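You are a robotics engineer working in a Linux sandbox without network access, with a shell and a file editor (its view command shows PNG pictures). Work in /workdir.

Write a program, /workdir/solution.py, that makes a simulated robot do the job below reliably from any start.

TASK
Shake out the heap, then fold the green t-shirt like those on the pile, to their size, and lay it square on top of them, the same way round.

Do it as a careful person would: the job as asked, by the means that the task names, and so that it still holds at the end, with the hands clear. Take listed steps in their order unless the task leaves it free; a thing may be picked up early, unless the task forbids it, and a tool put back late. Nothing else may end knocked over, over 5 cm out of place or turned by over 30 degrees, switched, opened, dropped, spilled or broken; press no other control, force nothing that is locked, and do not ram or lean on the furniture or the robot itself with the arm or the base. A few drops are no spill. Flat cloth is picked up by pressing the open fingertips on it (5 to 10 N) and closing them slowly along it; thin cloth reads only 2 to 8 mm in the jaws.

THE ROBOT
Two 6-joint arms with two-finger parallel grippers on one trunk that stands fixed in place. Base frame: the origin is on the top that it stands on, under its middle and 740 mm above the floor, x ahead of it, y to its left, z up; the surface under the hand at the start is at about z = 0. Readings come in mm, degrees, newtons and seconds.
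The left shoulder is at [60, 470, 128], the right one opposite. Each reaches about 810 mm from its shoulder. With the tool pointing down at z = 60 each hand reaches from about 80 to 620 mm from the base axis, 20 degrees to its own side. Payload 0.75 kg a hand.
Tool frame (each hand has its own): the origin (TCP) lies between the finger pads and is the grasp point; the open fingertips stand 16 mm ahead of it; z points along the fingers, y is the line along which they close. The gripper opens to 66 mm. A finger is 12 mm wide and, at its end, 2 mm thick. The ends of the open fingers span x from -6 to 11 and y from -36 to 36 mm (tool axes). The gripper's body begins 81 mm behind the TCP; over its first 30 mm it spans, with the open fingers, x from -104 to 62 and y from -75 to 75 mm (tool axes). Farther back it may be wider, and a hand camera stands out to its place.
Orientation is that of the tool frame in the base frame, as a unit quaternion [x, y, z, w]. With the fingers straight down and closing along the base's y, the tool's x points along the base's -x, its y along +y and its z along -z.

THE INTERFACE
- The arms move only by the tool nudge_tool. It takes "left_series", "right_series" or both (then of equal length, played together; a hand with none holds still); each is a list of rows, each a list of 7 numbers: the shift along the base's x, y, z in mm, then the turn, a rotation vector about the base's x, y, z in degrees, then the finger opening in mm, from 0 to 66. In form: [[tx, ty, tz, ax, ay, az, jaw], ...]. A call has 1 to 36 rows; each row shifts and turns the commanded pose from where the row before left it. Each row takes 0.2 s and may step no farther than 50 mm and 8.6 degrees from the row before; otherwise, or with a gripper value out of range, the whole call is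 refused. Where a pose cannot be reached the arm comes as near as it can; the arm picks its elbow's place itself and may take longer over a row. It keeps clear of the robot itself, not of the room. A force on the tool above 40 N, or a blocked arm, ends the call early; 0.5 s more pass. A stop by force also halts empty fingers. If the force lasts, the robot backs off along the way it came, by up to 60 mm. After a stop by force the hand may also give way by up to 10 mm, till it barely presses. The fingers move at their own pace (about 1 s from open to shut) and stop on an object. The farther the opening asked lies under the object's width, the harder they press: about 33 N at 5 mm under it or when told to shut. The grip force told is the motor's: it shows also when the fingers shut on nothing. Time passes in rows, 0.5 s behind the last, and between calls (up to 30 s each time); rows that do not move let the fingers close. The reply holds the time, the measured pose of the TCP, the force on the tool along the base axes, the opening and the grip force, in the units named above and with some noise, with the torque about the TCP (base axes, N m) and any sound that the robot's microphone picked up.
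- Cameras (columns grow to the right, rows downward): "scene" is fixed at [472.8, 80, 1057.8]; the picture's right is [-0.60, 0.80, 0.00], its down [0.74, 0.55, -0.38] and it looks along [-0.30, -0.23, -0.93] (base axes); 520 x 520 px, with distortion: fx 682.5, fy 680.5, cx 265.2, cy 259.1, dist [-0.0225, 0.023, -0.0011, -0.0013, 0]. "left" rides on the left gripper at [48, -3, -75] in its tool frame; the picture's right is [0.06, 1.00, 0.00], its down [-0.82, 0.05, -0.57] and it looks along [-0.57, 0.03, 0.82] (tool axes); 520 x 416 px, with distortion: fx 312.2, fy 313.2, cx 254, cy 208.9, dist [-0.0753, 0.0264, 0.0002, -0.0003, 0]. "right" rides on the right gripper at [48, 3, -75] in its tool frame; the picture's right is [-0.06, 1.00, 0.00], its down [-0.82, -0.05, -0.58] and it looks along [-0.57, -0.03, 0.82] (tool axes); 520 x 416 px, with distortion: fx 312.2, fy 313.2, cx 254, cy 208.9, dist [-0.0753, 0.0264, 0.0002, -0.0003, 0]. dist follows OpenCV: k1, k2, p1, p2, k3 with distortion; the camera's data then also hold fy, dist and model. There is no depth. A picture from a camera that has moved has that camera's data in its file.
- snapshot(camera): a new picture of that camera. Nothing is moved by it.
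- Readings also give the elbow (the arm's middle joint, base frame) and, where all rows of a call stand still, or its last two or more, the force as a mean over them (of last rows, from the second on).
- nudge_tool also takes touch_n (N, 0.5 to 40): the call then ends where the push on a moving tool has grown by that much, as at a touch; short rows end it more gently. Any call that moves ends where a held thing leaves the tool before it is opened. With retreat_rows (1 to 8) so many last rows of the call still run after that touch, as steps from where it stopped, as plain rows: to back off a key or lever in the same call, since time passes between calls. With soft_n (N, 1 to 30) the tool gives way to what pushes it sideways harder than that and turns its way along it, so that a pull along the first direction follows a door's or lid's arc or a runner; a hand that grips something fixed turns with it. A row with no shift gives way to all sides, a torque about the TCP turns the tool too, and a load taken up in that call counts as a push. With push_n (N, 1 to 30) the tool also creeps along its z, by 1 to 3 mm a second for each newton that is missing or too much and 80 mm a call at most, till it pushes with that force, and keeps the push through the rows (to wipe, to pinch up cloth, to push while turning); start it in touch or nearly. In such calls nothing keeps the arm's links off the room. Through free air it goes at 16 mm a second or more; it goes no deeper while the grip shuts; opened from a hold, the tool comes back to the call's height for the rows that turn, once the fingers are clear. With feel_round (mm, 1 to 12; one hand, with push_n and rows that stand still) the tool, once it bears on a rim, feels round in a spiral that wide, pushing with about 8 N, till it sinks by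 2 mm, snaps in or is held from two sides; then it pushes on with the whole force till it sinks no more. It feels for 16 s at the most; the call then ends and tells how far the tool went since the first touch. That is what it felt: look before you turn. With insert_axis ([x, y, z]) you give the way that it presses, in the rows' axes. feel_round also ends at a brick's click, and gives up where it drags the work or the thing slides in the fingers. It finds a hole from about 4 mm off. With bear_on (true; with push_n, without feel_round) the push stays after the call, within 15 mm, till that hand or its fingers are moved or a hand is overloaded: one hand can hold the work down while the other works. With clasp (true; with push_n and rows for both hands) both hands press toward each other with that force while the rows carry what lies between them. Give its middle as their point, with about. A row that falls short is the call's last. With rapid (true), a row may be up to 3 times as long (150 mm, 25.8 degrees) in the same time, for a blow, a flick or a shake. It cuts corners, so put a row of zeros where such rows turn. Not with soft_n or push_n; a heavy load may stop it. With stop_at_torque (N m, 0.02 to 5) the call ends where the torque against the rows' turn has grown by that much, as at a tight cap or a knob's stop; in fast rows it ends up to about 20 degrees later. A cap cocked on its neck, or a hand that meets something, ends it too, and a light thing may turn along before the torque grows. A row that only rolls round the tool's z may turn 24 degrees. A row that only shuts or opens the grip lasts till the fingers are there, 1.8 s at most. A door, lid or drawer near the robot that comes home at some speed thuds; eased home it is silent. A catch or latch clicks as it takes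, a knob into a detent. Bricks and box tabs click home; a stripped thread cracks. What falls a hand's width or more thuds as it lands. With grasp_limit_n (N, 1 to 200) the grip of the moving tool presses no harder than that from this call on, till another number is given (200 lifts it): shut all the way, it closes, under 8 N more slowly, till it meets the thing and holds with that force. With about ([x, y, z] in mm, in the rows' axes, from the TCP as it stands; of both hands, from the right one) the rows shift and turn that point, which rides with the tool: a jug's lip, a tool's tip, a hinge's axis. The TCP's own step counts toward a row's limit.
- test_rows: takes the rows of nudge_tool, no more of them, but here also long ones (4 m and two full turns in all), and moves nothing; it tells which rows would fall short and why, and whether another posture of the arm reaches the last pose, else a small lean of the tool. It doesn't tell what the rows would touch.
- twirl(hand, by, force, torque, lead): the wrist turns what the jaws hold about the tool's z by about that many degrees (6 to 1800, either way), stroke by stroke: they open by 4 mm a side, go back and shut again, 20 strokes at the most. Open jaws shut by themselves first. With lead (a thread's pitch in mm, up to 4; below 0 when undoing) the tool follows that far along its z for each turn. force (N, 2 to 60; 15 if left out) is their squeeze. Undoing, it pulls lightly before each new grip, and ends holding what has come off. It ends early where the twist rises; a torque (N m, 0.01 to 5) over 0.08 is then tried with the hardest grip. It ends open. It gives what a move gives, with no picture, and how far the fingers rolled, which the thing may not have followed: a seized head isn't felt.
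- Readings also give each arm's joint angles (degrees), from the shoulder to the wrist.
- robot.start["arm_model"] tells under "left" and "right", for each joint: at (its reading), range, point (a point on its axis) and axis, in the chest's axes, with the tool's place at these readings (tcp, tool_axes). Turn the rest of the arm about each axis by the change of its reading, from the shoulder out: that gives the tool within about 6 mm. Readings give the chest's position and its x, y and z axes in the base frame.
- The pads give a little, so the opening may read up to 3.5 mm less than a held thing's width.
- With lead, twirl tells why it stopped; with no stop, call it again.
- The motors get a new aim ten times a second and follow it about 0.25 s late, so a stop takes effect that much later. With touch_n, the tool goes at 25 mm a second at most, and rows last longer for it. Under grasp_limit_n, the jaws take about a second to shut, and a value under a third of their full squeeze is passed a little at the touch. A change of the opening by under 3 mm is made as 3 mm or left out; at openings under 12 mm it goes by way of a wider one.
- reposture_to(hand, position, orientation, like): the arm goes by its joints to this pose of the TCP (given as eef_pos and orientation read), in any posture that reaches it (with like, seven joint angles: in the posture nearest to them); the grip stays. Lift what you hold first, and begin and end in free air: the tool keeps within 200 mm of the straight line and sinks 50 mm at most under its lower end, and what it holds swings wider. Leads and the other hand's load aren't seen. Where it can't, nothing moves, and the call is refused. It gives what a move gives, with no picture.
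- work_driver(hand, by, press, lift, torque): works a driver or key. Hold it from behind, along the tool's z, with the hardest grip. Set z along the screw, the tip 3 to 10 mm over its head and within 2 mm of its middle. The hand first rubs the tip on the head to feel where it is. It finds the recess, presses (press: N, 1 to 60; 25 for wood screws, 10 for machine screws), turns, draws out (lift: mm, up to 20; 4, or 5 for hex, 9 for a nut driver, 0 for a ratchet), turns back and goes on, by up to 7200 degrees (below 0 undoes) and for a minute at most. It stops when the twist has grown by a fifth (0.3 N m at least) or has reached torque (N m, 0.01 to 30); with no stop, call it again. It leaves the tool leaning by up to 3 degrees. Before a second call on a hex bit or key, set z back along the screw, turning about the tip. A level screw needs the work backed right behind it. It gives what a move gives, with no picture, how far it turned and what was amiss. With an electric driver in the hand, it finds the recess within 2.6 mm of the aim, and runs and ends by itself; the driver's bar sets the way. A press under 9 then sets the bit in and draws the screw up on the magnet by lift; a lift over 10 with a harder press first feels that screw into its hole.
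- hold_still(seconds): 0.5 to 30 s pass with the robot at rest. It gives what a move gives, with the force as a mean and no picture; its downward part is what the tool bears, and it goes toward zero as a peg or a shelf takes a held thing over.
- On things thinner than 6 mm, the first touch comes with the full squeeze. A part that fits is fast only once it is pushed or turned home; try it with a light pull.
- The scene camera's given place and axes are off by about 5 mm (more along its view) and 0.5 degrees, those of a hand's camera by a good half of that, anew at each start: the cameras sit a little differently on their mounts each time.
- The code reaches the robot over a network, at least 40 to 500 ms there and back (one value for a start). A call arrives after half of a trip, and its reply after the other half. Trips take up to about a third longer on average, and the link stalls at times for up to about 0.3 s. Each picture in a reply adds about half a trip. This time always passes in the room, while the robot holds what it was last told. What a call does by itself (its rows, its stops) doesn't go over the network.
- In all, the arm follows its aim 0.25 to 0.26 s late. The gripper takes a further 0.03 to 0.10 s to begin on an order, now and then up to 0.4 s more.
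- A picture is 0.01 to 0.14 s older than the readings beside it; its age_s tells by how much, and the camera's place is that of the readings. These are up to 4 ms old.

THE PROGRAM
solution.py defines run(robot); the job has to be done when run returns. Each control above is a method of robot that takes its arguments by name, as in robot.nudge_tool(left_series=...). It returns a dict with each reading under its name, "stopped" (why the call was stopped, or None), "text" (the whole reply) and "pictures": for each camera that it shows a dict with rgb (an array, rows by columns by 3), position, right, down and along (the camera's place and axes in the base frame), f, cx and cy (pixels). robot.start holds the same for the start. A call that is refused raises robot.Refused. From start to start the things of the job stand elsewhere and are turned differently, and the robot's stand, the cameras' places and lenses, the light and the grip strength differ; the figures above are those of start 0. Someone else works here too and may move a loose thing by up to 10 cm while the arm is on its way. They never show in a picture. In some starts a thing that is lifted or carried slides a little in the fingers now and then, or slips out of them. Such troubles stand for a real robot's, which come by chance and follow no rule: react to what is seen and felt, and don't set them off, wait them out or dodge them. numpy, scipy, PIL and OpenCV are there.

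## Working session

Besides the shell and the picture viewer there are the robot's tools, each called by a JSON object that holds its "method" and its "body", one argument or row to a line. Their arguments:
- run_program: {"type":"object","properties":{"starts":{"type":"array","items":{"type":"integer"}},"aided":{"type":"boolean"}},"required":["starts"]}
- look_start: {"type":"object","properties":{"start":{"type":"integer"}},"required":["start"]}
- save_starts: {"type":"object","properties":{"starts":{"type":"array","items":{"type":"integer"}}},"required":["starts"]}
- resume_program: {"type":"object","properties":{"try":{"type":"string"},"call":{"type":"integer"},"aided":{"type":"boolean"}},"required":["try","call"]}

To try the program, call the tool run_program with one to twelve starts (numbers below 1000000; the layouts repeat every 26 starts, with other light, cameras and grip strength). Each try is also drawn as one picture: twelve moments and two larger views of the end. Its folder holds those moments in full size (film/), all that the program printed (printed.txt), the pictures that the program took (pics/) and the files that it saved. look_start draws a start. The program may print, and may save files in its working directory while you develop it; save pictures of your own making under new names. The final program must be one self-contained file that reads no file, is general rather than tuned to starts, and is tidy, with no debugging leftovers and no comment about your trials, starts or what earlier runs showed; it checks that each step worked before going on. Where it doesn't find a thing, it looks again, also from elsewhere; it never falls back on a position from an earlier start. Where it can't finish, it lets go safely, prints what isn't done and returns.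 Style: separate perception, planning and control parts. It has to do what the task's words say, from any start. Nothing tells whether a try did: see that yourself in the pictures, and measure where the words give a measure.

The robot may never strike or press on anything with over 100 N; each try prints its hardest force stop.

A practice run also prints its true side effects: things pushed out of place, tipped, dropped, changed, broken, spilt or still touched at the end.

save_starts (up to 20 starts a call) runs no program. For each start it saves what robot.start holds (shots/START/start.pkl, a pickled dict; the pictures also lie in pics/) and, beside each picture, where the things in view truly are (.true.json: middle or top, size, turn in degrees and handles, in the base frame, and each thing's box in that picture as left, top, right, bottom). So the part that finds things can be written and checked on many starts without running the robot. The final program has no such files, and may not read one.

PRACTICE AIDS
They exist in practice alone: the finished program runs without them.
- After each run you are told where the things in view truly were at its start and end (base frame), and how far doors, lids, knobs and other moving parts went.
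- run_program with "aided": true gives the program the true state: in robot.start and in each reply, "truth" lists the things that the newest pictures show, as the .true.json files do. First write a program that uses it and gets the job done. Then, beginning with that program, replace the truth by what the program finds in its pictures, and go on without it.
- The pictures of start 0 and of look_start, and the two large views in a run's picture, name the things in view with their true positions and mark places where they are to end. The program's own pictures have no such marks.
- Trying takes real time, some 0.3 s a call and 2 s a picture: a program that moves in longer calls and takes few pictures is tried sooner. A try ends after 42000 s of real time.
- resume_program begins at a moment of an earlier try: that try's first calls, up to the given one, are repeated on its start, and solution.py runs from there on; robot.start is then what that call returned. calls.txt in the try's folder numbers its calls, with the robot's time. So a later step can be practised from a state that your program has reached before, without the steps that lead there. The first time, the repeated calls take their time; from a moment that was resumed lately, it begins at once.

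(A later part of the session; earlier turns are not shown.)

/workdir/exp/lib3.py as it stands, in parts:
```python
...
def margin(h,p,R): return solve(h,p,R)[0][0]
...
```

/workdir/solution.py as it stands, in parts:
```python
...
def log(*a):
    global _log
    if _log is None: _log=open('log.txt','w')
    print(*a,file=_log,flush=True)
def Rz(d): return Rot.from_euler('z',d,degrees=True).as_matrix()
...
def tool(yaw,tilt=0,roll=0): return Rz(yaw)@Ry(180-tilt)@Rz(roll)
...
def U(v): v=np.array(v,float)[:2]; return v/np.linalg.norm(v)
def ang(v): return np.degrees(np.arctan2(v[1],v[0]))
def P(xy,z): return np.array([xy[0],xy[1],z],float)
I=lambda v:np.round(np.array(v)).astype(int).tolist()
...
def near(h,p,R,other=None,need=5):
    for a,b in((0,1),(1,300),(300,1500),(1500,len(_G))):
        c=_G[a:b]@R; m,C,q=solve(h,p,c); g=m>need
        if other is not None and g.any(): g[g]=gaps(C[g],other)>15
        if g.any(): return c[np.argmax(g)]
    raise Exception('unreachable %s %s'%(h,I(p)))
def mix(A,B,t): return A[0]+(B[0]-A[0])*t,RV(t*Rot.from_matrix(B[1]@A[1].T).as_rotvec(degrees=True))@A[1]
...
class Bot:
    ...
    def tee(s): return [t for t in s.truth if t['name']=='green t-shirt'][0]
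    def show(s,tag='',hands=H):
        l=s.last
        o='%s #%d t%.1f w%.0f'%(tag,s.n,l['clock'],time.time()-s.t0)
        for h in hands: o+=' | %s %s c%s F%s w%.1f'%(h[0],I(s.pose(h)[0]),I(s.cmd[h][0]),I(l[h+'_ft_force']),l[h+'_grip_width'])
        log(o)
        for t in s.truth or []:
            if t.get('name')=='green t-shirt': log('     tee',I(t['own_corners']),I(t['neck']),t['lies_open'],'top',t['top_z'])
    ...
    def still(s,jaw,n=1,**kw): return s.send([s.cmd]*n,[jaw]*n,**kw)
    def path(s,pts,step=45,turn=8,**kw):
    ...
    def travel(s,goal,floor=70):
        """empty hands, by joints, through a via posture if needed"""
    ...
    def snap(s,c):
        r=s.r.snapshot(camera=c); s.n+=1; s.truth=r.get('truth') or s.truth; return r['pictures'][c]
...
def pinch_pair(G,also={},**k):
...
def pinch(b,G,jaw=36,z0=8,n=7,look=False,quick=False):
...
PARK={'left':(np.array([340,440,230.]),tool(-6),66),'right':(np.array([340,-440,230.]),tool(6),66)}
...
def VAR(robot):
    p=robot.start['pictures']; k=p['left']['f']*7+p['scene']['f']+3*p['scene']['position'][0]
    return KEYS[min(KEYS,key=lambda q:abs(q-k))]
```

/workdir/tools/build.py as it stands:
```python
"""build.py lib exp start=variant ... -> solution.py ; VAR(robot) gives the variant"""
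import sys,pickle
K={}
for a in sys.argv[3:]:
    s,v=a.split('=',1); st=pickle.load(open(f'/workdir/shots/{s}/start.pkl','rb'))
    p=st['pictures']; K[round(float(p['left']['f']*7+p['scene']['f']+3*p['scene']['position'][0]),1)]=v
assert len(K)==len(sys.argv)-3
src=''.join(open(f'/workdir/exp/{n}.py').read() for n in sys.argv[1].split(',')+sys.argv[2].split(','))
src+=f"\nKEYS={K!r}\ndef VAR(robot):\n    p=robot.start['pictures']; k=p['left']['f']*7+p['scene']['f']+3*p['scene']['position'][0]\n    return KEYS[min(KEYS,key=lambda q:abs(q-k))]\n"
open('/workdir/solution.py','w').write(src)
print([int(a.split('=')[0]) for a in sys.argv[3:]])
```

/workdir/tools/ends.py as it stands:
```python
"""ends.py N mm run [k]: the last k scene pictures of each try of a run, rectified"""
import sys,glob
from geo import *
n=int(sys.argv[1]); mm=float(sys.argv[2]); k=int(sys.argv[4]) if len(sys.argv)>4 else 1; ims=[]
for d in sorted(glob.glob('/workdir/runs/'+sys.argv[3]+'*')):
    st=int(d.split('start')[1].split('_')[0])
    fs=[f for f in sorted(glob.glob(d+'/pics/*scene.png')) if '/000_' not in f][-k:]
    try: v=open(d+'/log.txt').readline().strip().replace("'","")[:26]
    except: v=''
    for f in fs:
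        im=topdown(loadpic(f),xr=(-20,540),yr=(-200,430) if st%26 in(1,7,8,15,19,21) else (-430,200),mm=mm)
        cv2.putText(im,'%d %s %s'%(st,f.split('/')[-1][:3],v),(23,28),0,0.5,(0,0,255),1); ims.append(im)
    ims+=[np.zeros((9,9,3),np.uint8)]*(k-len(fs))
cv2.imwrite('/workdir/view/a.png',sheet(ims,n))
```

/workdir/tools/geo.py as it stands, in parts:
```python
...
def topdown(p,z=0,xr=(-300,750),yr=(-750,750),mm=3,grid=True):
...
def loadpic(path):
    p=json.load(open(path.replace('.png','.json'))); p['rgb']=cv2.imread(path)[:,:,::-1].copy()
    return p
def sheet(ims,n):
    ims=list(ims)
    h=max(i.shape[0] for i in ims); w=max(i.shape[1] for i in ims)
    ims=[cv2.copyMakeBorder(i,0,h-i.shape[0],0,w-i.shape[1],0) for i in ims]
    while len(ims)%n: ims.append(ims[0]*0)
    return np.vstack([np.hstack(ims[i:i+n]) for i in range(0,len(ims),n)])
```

View /workdir/view/a.png

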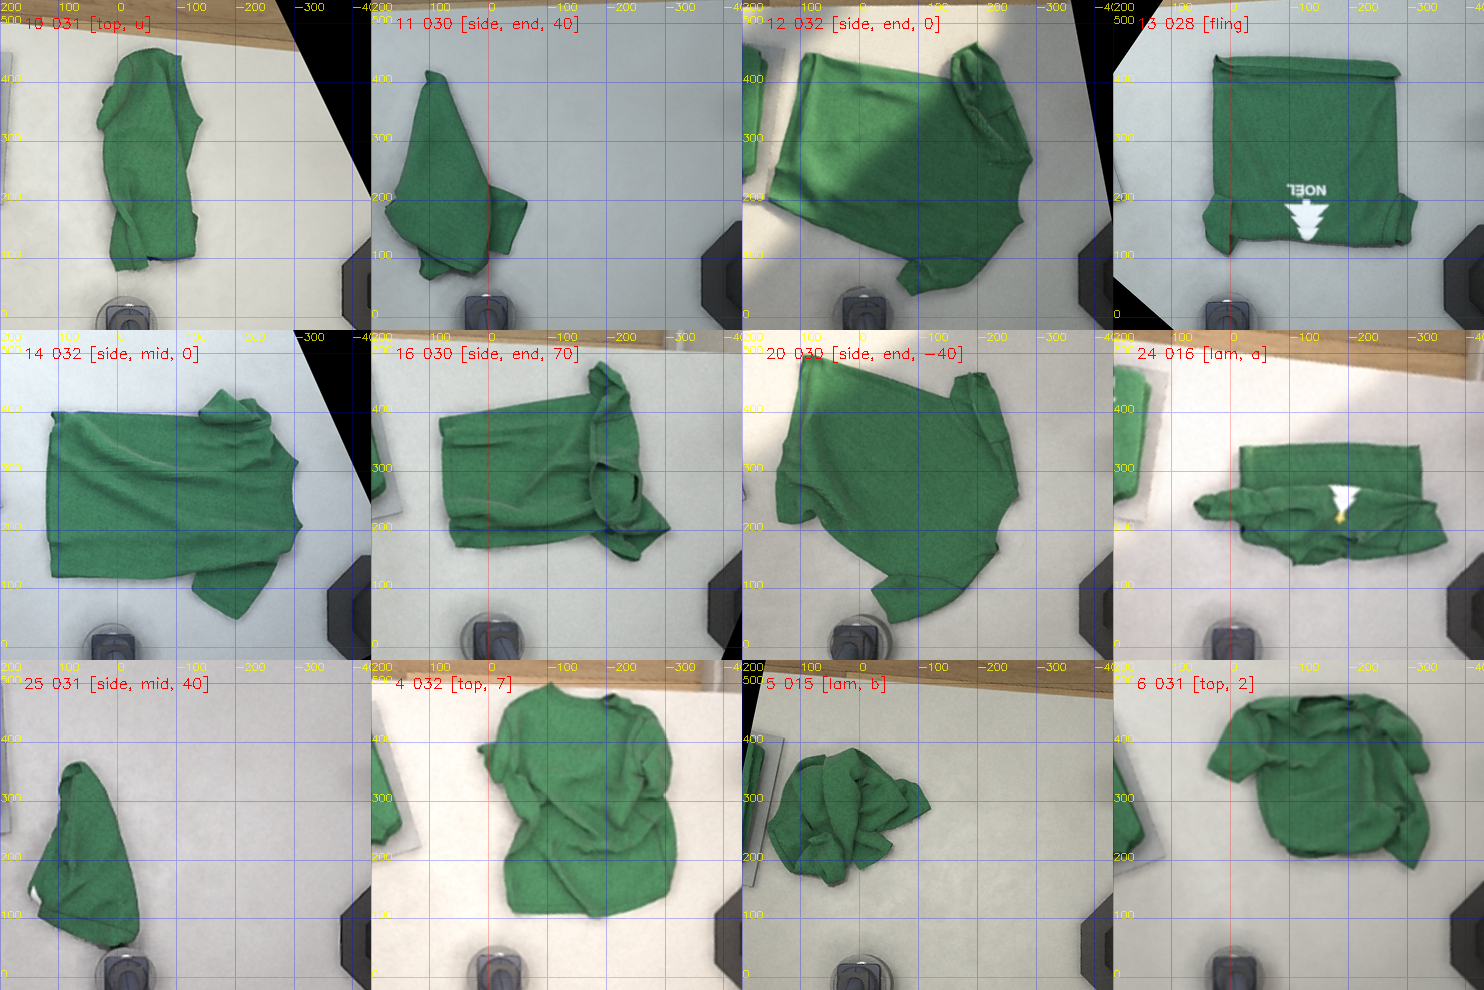

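```bash
cd /workdir/runs; for s in 4 6 10; do echo == $s; grep -v tee 010_start$s/log.txt | sed -n '10,18p' | cut -c1-150; done; for s in 11 25; do echo == $s; grep -v tee 010_start$s/log.txt | sed -n '10,17p'| cut -c1-150; done; echo == 5;  grep -v tee 010_start5/log.txt | sed -n '2,8p'| cut -c1-150; cd ../tools; python - <<'E'
import glob,cv2
from geo import *
ims=[]
for s in (4,6,10):
    fs=sorted(glob.glob(f'/workdir/runs/010_start{s}/pics/*scene.png'))[1:4]
    for f in fs: ims.append(topdown(loadpic(f),xr=(60,600),yr=(-430,130),mm=1.7))
cv2.imwrite('/workdir/view/a.png',sheet(ims,3))
E
```

```text
== 4
  pair [-90.  25.   0.] [90. 10.  0.]
pre #13 t31.3 w522 | l [338, -46, 8] c[338, -45, 14] F[1, -1, 2] w24.4 | r [335, -237, 14] c[338, -235, 14] F[1, 1, 2] w24.2
press #14 t33.1 w564 | l [340, -49, 6] c[338, -49, 6] F[-4, 7, 9] w24.2 | r [337, -235, 6] c[338, -234, 6] F[-1, -2, 12] w24.2
shut #15 t34.6 w605 | l [343, -51, 6] c[338, -49, 5] F[-3, 6, 9] w1.8 | r [338, -234, 6] c[338, -234, 6] F[0, 0, 9] w1.8
lift #16 t36.4 w633 | l [467, -49, 89] c[468, -49, 105] F[-6, 7, -1] w1.8 | r [460, -238, 96] c[468, -234, 106] F[-6, -2, -1] w1.8
high #18 t39.3 w675 | l [308, -48, 451] c[300, -35, 470] F[-2, 2, -5] w1.8 | r [306, -234, 457] c[300, -235, 470] F[-1, -1, -5] w1.8
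laid #20 t44.6 w767 | l [467, -39, 6] c[470, -35, 14] F[-7, 8, 3] w1.8 | r [459, -236, 8] c[470, -235, 14] F[-6, -2, 3] w1.8
done #24 t50.7 w814 | l [344, 437, 223] c[340, 440, 230] F[5, -1, 1] w65.8 | r [340, -439, 224] c[340, -440, 230] F[5, 0, 2] w65.8
== 6
  pair [-90.  25.   0.] [90. 10.  0.]
pre #13 t33.4 w611 | l [371, -50, 6] c[371, -48, 14] F[2, -2, 5] w23.9 | r [369, -240, 13] c[371, -238, 14] F[1, 1, 1] w23.8
press #14 t35.0 w646 | l [372, -50, 6] c[371, -51, 7] F[1, 0, 3] w24.1 | r [369, -240, 10] c[371, -237, 10] F[1, 0, 4] w23.8
shut #15 t40.6 w793 | l [371, -51, 5] c[371, -52, 6] F[-1, 2, 4] w2.5 | r [369, -240, 7] c[371, -237, 8] F[-1, -1, 4] w3.9
lift #16 t42.5 w815 | l [502, -49, 96] c[501, -52, 106] F[2, -2, 1] w2.5 | r [494, -237, 101] c[501, -237, 108] F[-5, -3, -2] w3.9
high #18 t45.4 w836 | l [309, -44, 452] c[300, -35, 470] F[0, 1, -4] w2.5 | r [305, -233, 460] c[300, -235, 470] F[0, 0, -4] w3.9
laid #20 t50.2 w887 | l [467, -31, 5] c[470, -35, 14] F[-7, 8, 2] w2.5 | r [463, -235, 10] c[470, -235, 14] F[-5, 0, 3] w3.9
done #24 t56.9 w944 | l [347, 437, 226] c[340, 440, 230] F[5, 0, 2] w66.0 | r [343, -439, 226] c[340, -440, 230] F[5, 0, 2] w65.9
== 10
done #11 t20.4 w370 | l [344, 436, 226] c[340, 440, 230] F[5, 0, 2] w66.0 | r [337, -436, 217] c[340, -440, 230] F[0, 0, -3] w65.8
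  pair [-90.  25.   0.] [90. 10.  0.]
pre #13 t25.1 w382 | l [351, -64, 13] c[349, -62, 14] F[1, -1, 6] w24.2 | r [350, -252, 11] c[349, -252, 14] F[2, 0, 2] w24.4
press #14 t26.8 w429 | l [351, -65, 13] c[349, -63, 12] F[0, -1, 6] w24.2 | r [351, -251, 6] c[349, -251, 6] F[0, -1, 5] w24.4
raised #15 t27.6 w460 | l [351, -64, 13] c[349, -63, 17] F[0, -1, 6] w24.4 | r [350, -252, 6] c[349, -251, 11] F[4, 1, 3] w24.4
shut #16 t33.1 w630 | l [353, -63, 13] c[349, -63, 17] F[3, -3, 5] w3.0 | r [349, -251, 6] c[349, -251, 11] F[3, 1, 2] w0.0
lift #17 t35.0 w657 | l [481, -62, 101] c[479, -63, 117] F[4, -6, 1] w2.5 | r [474, -250, 101] c[479, -251, 111] F[-7, -2, -1] w0.0
high #19 t37.5 w702 | l [306, -40, 456] c[300, -35, 470] F[-3, 4, -6] w2.5 | r [308, -233, 459] c[300, -235, 470] F[0, 0, -4] w0.0
laid #21 t42.3 w790 | l [466, -35, 11] c[470, -35, 14] F[-7, 7, 4] w2.5 | r [463, -235, 5] c[470, -235, 14] F[-6, -2, 1] w0.0
== 11
  pair [-42.  10.   0.] [66. 15.  0.]
pre #13 t32.9 w620 | l [180, -41, 9] c[178, -37, 8] F[0, -2, 3] w29.9 | r [402, 42, 6] c[402, 42, 8] F[1, 4, 9] w29.9
press #14 t34.1 w636 | l [180, -42, 4] c[179, -38, 3] F[0, 1, 4] w29.9 | r [402, 42, 6] c[403, 43, 6] F[3, 4, 9] w29.9
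shut #15 t39.9 w783 | l [181, -45, 4] c[179, -38, 3] F[-2, 5, 8] w3.1 | r [410, 39, 6] c[403, 43, 6] F[2, -2, 10] w0.0
up #16 t43.7 w838 | l [267, 75, 430] c[260, 85, 440] F[-2, 4, -6] w2.4 | r [260, -200, 474] c[260, -202, 480] F[-1, -1, -7] w0.0
shaken #17 t45.5 w849 | l [270, 77, 440] c[260, 85, 450] F[-4, 6, -9] w2.4 | r [258, -204, 486] c[260, -202, 490] F[-1, -3, -8] w0.0
laid #19 t50.7 w882 | l [411, 79, 8] c[410, 85, 14] F[-5, 3, 6] w2.4 | r [440, -204, 6] c[450, -202, 14] F[-12, -7, 11] w0.0
done #23 t56.1 w931 | l [347, 426, 224] c[340, 440, 230] F[5, 0, 2] w66.0 | r [343, -440, 217] c[340, -440, 230] F[0, 0, -2] w66.0
== 25
  pair [-66.  25.   0.] [12.  5.  0.]
     travel gap 5
pre #13 t29.7 w586 | l [272, -43, 4] c[274, -44, 8] F[0, -1, 4] w30.0 | r [404, -20, 5] c[406, -20, 8] F[2, 1, 3] w29.8
press #14 t30.7 w604 | l [272, -45, 3] c[275, -46, 4] F[-2, 5, 9] w30.0 | r [405, -19, 4] c[407, -20, 4] F[0, 0, 7] w29.8
shut #15 t36.4 w762 | l [278, -44, 3] c[275, -46, 3] F[-3, 7, 9] w3.8 | r [408, -20, 3] c[407, -20, 3] F[3, 3, 10] w4.6
     ! stopped in row 13 (right hand): the held thing left the tool; the commanded pose is now the measured one
up #16 t40.4 w817 | l [261, 79, 378] c[261, 79, 378] F[-1, 4, -5] w1.9 | r [263, -245, 436] c[263, -245, 436] F[-1, -1, -2] w0.0
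shaken #17 t41.8 w827 | l [258, 85, 411] c[260, 85, 410] F[-4, 6, -9] w1.9 | r [259, -248, 445] c[260, -248, 450] F[-2, -2, -8] w0.0
== 5
  pair [-90.  25.   0.] [96. 10.  0.]
pre #2 t5.1 w12 | l [271, -39, 11] c[271, -41, 8] F[1, -1, 3] w30.1 | r [279, -226, 13] c[278, -225, 8] F[0, 0, 1] w30.1
press #3 t6.2 w53 | l [271, -40, 7] c[271, -41, 8] F[-2, 5, 7] w30.1 | r [279, -225, 7] c[278, -225, 7] F[0, 2, 2] w30.1
shut #4 t11.8 w213 | l [269, -46, 7] c[271, -42, 5] F[-3, 5, 10] w3.2 | r [280, -224, 1] c[278, -224, 1] F[0, -2, 8] w0.5
up #5 t14.5 w256 | l [271, 58, 358] c[270, 65, 370] F[3, -6, 4] w3.1 | r [273, -334, 359] c[270, -335, 370] F[0, 0, -3] w0.4
shaken #6 t16.0 w281 | l [269, 60, 366] c[270, 65, 380] F[-3, 6, -6] w3.1 | r [270, -335, 372] c[270, -335, 380] F[-3, 1, -4] w0.4
laid #7 t20.8 w410 | l [249, 66, 14] c[255, 65, 16] F[-4, 5, 4] w3.1 | r [250, -335, 12] c[255, -335, 16] F[-4, -2, 0] w0.4
```

View /workdir/view/a.png

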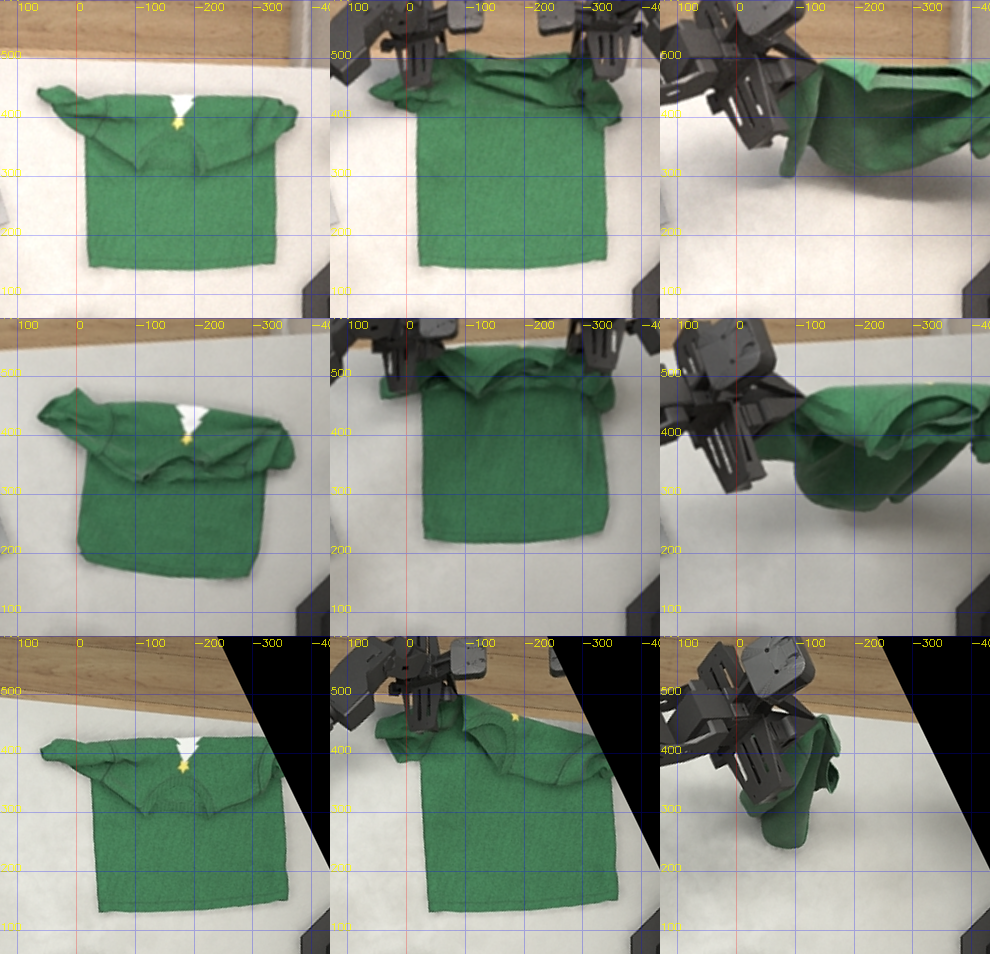

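```bash
cd /workdir
cat > exp/e7.py <<'E'
def laypath(x0,x1,L,z1=14):
    return [(x0,L+25),(x0+(x1-x0)*.15,L-25),(x0+(x1-x0)*.55,L*.42),(x0+(x1-x0)*.85,L*.14+10),(x1,z1)]
yc=-120
def both(x,z,w,t,y=None):
    y=yc if y is None else y
    return {'left':([x,y+w/2,z],tool(-70,t)),'right':([x,y-w/2,z],tool(70,t))}
def grab(b,G,jaw=30,inward=None,z0=8,wa=1,also={},n=7,lean=(-30,-15,0,15,30)):
    """G: hand -> (point, ridge heading); retries a miss further in"""
    try: Q=pinch_pair(G,wa=wa,also=also)
    except Exception: Q=pinch_pair(G,wa=wa,also=also,lean=lean)
    pinch(b,Q,jaw=jaw,z0=z0,n=n)
    for k in range(2):
        bad=[h for h in G if b.last[h+'_grip_width']<1.0]
        if not bad: return
        log('MISS',bad)
        b.still({h:jaw for h in bad}); b.path([{h:(b.cmd[h][0]+[0,0,30],) for h in bad}])
        b.path([{h:(P(Q[h][0]+inward[h]*8*(k+1),25),) for h in bad},{h:(P(Q[h][0]+inward[h]*8*(k+1),z0),) for h in bad}])
        b.still({h:jaw for h in bad},2,push_n=n); b.still({h:0 for h in bad},push_n=n); b.show('reshut')
def let(b,hs=H,jaw=22,park=True):
    b.still({h:jaw for h in hs}); b.path([{h:(b.cmd[h][0]+[0,0,60],) for h in hs}])
    if park: b.travel({h:PARK[h] for h in H}); b.snap('scene')
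    b.show('done',hs)
def s1(b,v):
    t=b.tee(); c=np.array(t['centre']); S=sorted([np.array(p) for p in t['own_corners'][2:]],key=lambda p:-p[1])
    grab(b,{h:(p[:2]+U(c-p)*13,ang(c-p)) for h,p in zip(H,S)},inward={h:U(c-p) for h,p in zip(H,S)})
    b.path([{h:(b.cmd[h][0]+[0,0,120],) for h in H},both(270,390,340,35),both(270,390,395,35)]); b.show('up')
    top=both(270,400,395,35)
    S={'v1':[both(270,320,390,35)]*2+[top]*2,'v3':([both(270,290,385,35)]*2+[top]*2)*3,
       'ac':([both(270,380,250,35)]*2+[top]*2)*2+[both(270,300,385,35)]*2+[top]*2,'h':([both(200,400,390,35)]*2+[both(320,400,390,35)]*2)*2+[top]*4}[v]
    b.path(S,step=140,turn=25,rapid=True); b.show('shaken')
    b.path([both(x,z,395,25) for x,z in laypath(70,352,290)]); b.show('laid'); let(b)
def frame(b):
    t=b.tee(); C=np.array(t['own_corners'])[:,:2]; o=C[:2].mean(0); v=U(C[1]-C[0]); v=v*np.sign(v[1]); u=np.array([v[1],-v[0]])
    return t,C,o,u,v
def arc(p,q,z1,hgt,n=5,z0=4):
    return [P(p+(q-p)*(1-np.cos(a))/2,z0+(z1-z0)*a/np.pi+hgt*np.sin(a)) for a in np.linspace(0,np.pi,n+1)[1:]]
def carry(b,E,z1,k=.35,step=30,R={}):
    A={h:arc(b.cmd[h][0][:2],E[h],z1,k*np.linalg.norm(E[h]-b.cmd[h][0][:2])) for h in E}; R0={h:b.cmd[h][1] for h in E}
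    R1={h:near(h,A[h][-1],R.get(h,R0[h])) for h in E}
    b.path([{h:(A[h][i],mix((0,R0[h]),(0,R1[h]),(i+1)/5)[1]) for h in E} for i in range(5)],step=step); b.show('carried',list(E))
def unfold(b,w,jaw):
    t,C,o,u,v=frame(b); n=np.array(t['neck'][:2]); d=(w-55)*.5+12
    grab(b,{h:(n+u*d+v*s*w,ang(v)) for h,s in zip(H,(1,-1))},jaw=jaw,z0=14,inward={h:u for h in H})
    m=(n-o)@v
    carry(b,{h:o+u*(440-d)+v*(m+s*(w+3)) for h,s in zip(H,(1,-1))},10); let(b)
def sleeves(b,k):
    for h,s in zip(H,(1,-1)):
        t,C,o,u,v=frame(b); n=np.array(t['neck'][:2])
        if h=='left': u0=U(n-o); v0=np.array([-u0[1],u0[0]]); o0=o
        e=max(C[2:],key=lambda p:s*p[1]); inw=U(o0+u0*340-e); g=e+inw*16
        grab(b,{h:(g,ang(inw))},inward={h:inw},wa=.3)
        full=o0+u0*305+v0*s*220
        b.path([{h:(P(full,25),)}])
        carry(b,{h:o0+u0*305+v0*s*(190-220+4)},14,k); let(b,[h],park=h=='right')
        if h=='left': b.travel({h:PARK[h]})
def hems(b,back):
    t,C,o,u,v=frame(b); n=np.array(t['neck'][:2]); u=U(n-o) if not hasattr(b,'u') else b.u
    S=sorted(C[:2],key=lambda p:-p[1]); o=b.o+u*((o-b.o)@u); v=np.array([-u[1],u[0]])
    grab(b,{h:(p+u*back-v*s*12,ang(u)) for h,p,s in zip(H,S,(1,-1))},inward={h:-v*s for h,s in zip(H,(1,-1))},wa=.3)
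    carry(b,{h:o+u*back+v*s*42 for h,s in zip(H,(1,-1))},12,.35,R={'left':tool(-60,40),'right':tool(60,40)}); let(b)
def cross(b,how):
    t=b.tee(); u=b.u; v=np.array([-u[1],u[0]]); n=np.array(t['neck'][:2]); hem=np.array(t['own_corners'])[:2,:2].mean(0)
    if how=='c':
        grab(b,{h:(n-u*32+v*s*80,ang(v)) for h,s in zip(H,(1,-1))},jaw=44,inward={h:-u for h in H},z0=14)
        def at(x,z): return {h:(P(n+u*x+v*s*82,z),) for h,s in zip(H,(1,-1))}
        b.path([at(-45,80),at(-60,160),at(-75,200),at(-130,185),at(-195,130),at(-245,65),at(-268,22)],step=30)
    else:
        grab(b,{h:(hem+u*14+v*s*78,ang(v)) for h,s in zip(H,(1,-1))},jaw=44,inward={h:u for h in H},z0=14)
        carry(b,{h:hem+u*395+v*s*80 for h,s in zip(H,(1,-1))},24,.36)
    b.show('crossed'); let(b)
def transfer(b,how,mode):
    t=b.tee(); u=b.u; K=np.array(t['corners'])[:,:2]; log('corners',I(K)); c=np.array(t['centre'][:2]); n=np.array(t['neck'][:2])
    a=U(c-n); a=u*np.sign(a@u); v=np.array([-a[1],a[0]]); e=n+a*max((K-n)@a); e=e+v*((K.mean(0)-e)@v)
    pile=b.pile; d=np.array([np.cos(np.radians(pile['yaw']-90)),np.sin(np.radians(pile['yaw']-90))]); pc=np.array(pile['centre'][:2]); h='left'
    jaw={'e':50,'w':64,'s':36}[mode]; g=e-a*(jaw/2-8)
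    grab(b,{h:(g,ang(v))},jaw=jaw,inward={h:-a},z0=25)
    R=b.cmd[h][1]; turn=ang(d)-ang(u); R1=Rz(turn)@R; L=229-15
    b.path([{h:(P(g-a*30,90),)},{h:(P(g-a*90,200),)},{h:(P(g-a*120,300),)},{h:(P(pc-d*114,50+L+25),R1)}],step=35); b.show('over'); b.snap('scene')
    b.path([{h:(P(pc+d*x,50+z),R1)} for x,z in laypath(-114,114-jaw/2+10,L,16)],step=25); b.show('laid'); let(b,[h],jaw=30)
def run(robot):
    b=Bot(robot); v=VAR(robot).split(':'); log(v)
    b.pile=[t for t in b.truth if t['name']=='folded green t-shirt' and t['centre'][2]>30][0]
    s1(b,v[0]); unfold(b,float(v[1]),float(v[2]))
    t,C,o,u,_=frame(b); b.o=o; b.u=U(np.array(t['neck'][:2])-o)
    if v[3]=='s': sleeves(b,.35); hems(b,25)
    elif v[3]=='S': sleeves(b,.22); hems(b,80)
    else: hems(b,60); sleeves(b,.35)
    cross(b,v[4]); transfer(b,v[4],v[5])
E
python tools/build.py lib3 e7 4=v1:95:24:s:c:e 6=v3:95:24:S:h:e 10=ac:120:24:h:c:w 12=h:120:18:s:h:s 16=v3:120:18:S:c:s 20=ac:95:18:h:h:w 14=h:95:24:s:c:w 25=v3:120:24:s:h:e 24=ac:110:20:S:c:e 3=v3:110:20:h:c:e 18=ac:110:20:s:h:e 22=h:110:20:S:h:s
cat > tools/fake2.py <<'E'
"""dry run with a scripted sequence of truth states (one per scene snapshot)"""
import sys,os,runpy,time,json
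from fake import *
SEQ=json.loads(os.environ['SEQ'])
class F(Fake):
    k=0
    def snapshot(s,camera):
        if camera=='scene':
            [t for t in s.start['truth'] if t['name']=='green t-shirt'][0].update(SEQ[min(s.k,len(SEQ)-1)]); s.k+=1
        return super().snapshot(camera)
os.makedirs('/tmp/fk',exist_ok=True); os.chdir('/tmp/fk')
for st in sys.argv[1:]:
    t=time.time(); r=F(int(st))
    try: runpy.run_path('/workdir/solution.py')['run'](r)
    except Exception as e:
        import traceback; print(st,'EXC',traceback.format_exc()[-400:])
    print(st,'t %.0f cpu %.1f'%(r.l['clock'],time.time()-t),[l.strip() for l in open('log.txt') if 'margin' in l or 'gap' in l or 'pair' in l or 'single' in l])
E
cd tools; SEQ='[{"own_corners":[[70,-277,1],[70,37,1],[360,80,5],[350,-330,5]],"neck":[225,-120,6]},{"own_corners":[[70,-277,1],[70,37,1],[360,100,5],[360,-340,5]],"neck":[500,-120,6]},{},{},{"corners":[[210,-25,1],[210,-215,1],[440,-25,1],[440,-215,1]],"centre":[325,-120,5],"neck":[210,-120,6]}]' python fake2.py 4 6 10 22 24
```

```text
[4, 6, 10, 12, 16, 20, 14, 25, 24, 3, 18, 22]
4 t 110 cpu 2.0 ['pair [-90.  25.   0.] [102.  10.   0.]', 'path margin -66.0', 'path margin -64.0', 'pair [-90.  25.   0.] [90. 10.  0.]', 'single [array([-78.,  10.,   0.])]', 'single [array([78., 10.,  0.])]', 'pair [0. 0. 0.] [  6. -15.   0.]', 'pair [-90.  30.   0.] [90. 15.  0.]', 'single [array([-90.,  40.,   0.])]']
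6 t 116 cpu 2.0 ['pair [-72.  10.   0.] [-60.   5.   0.]', 'path margin -66.0', 'path margin -64.0', 'pair [-90.  25.   0.] [90. 10.  0.]', 'single [array([-78.,  10.,   0.])]', 'single [array([78., 10.,  0.])]', 'pair [ 0. 10.  0.] [ 0. -5.  0.]', 'pair [-120.   40.    0.] [90. 10.  0.]', 'single [array([-90.,  40.,   0.])]']
10 t 112 cpu 2.0 ['pair [-72.  25.   0.] [114.  10.   0.]', 'path margin -66.0', 'path margin -64.0', 'pair [-90.  10.   0.] [90. 10.  0.]', 'pair [ 0. 10.  0.] [  0. -10.   0.]', 'single [array([-78.,  10.,   0.])]', 'single [array([78., 10.,  0.])]', 'pair [-90.  30.   0.] [90. 15.  0.]', 'single [array([-90.,  40.,   0.])]']
22 t 114 cpu 2.0 ['pair [-66.  10.   0.] [-54.   5.   0.]', 'path margin -66.0', 'path margin -64.0', 'pair [-90.  10.   0.] [90. 10.  0.]', 'single [array([-78.,  10.,   0.])]', 'single [array([78., 10.,  0.])]', 'pair [ 0. 10.  0.] [ 0. -5.  0.]', 'pair [-120.   40.    0.] [90. 10.  0.]', 'single [array([-90.,  45.,   0.])]']
24 t 115 cpu 2.1 ['pair [-78.  10.   0.] [-66.   5.   0.]', 'path margin -66.0', 'path margin -64.0', 'pair [-90.  10.   0.] [90. 10.  0.]', 'single [array([-78.,  10.,   0.])]', 'single [array([78., 10.,  0.])]', 'pair [ 0. 10.  0.] [ 0. -5.  0.]', 'pair [-90.  30.   0.] [90. 15.  0.]', 'single [array([-90.,  40.,   0.])]']
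```

```bash
cd /workdir && python - <<'E'
s=open('exp/e7.py').read()
s=s.replace("return {'left':([x,y+w/2,z],tool(-70,t)),'right':([x,y-w/2,z],tool(70,t))}","return {'left':([x,y+w/2,z],tool(-80,t+(15 if x<120 else 0))),'right':([x,y-w/2,z],tool(70,min(t,(x-130)/6)))}")
open('exp/e7.py','w').write(s)
E
python tools/build.py lib3 e7 4=v1:95:24:s:c:e 6=v3:95:24:S:h:e 10=ac:120:24:h:c:w 12=h:120:18:s:h:s 16=v3:120:18:S:c:s 20=ac:95:18:h:h:w 14=h:95:24:s:c:w 25=v3:120:24:s:h:e 24=ac:110:20:S:c:e 3=v3:110:20:h:c:e 18=ac:110:20:s:h:e 22=h:110:20:S:h:s
cd tools; SEQ='[{"own_corners":[[70,-277,1],[70,37,1],[360,80,5],[350,-330,5]],"neck":[225,-120,6]},{"own_corners":[[70,-277,1],[70,37,1],[360,100,5],[360,-340,5]],"neck":[500,-120,6]},{},{},{"corners":[[210,-25,1],[210,-215,1],[440,-25,1],[440,-215,1]],"centre":[325,-120,5],"neck":[210,-120,6]}]' python fake2.py 4 12 | cut -c1-200; python - <<'E'
exec(open('/workdir/exp/lib3.py').read())
for x in (70,90,110):
  for z in (315,265,130):
    print(x,z,[int(margin('left',[x,77,z],tool(-80,t))) for t in (10,25,40,55)],[int(margin('right',[x,-317,z],tool(70,t))) for t in (-30,-15,0,15)])
E
```

```text
[4, 6, 10, 12, 16, 20, 14, 25, 24, 3, 18, 22]
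4 t 109 cpu 1.7 ['pair [-90.  25.   0.] [102.  10.   0.]', 'pair [-90.  25.   0.] [90. 10.  0.]', 'single [array([-78.,  10.,   0.])]', 'single [array([78., 10.,  0.])]', 'pair [0. 0. 0.] [  6. -15.  
12 t 113 cpu 2.1 ['pair [-66.  25.   0.] [120.  10.   0.]', 'pair [-90.  10.   0.] [90. 10.  0.]', 'single [array([-78.,  10.,   0.])]', 'single [array([78., 10.,  0.])]', 'pair [0. 0. 0.] [  6. -15. 
70 315 [21, 29, 2, -37] [-26, -32, -78, -122]
70 265 [21, 29, -1, -35] [1, -44, -93, -139]
70 130 [21, 29, 32, 13] [24, -37, -99, -155]
90 315 [39, 46, 2, -38] [-27, -28, -74, -122]
90 265 [39, 46, -1, -37] [0, -39, -89, -138]
90 130 [39, 46, 32, 1] [29, -32, -94, -154]
110 315 [48, 57, 3, -37] [-27, -21, -66, -113]
110 265 [48, 48, 0, -36] [0, -32, -80, -128]
110 130 [48, 64, 33, -10] [34, -24, -84, -143]
```

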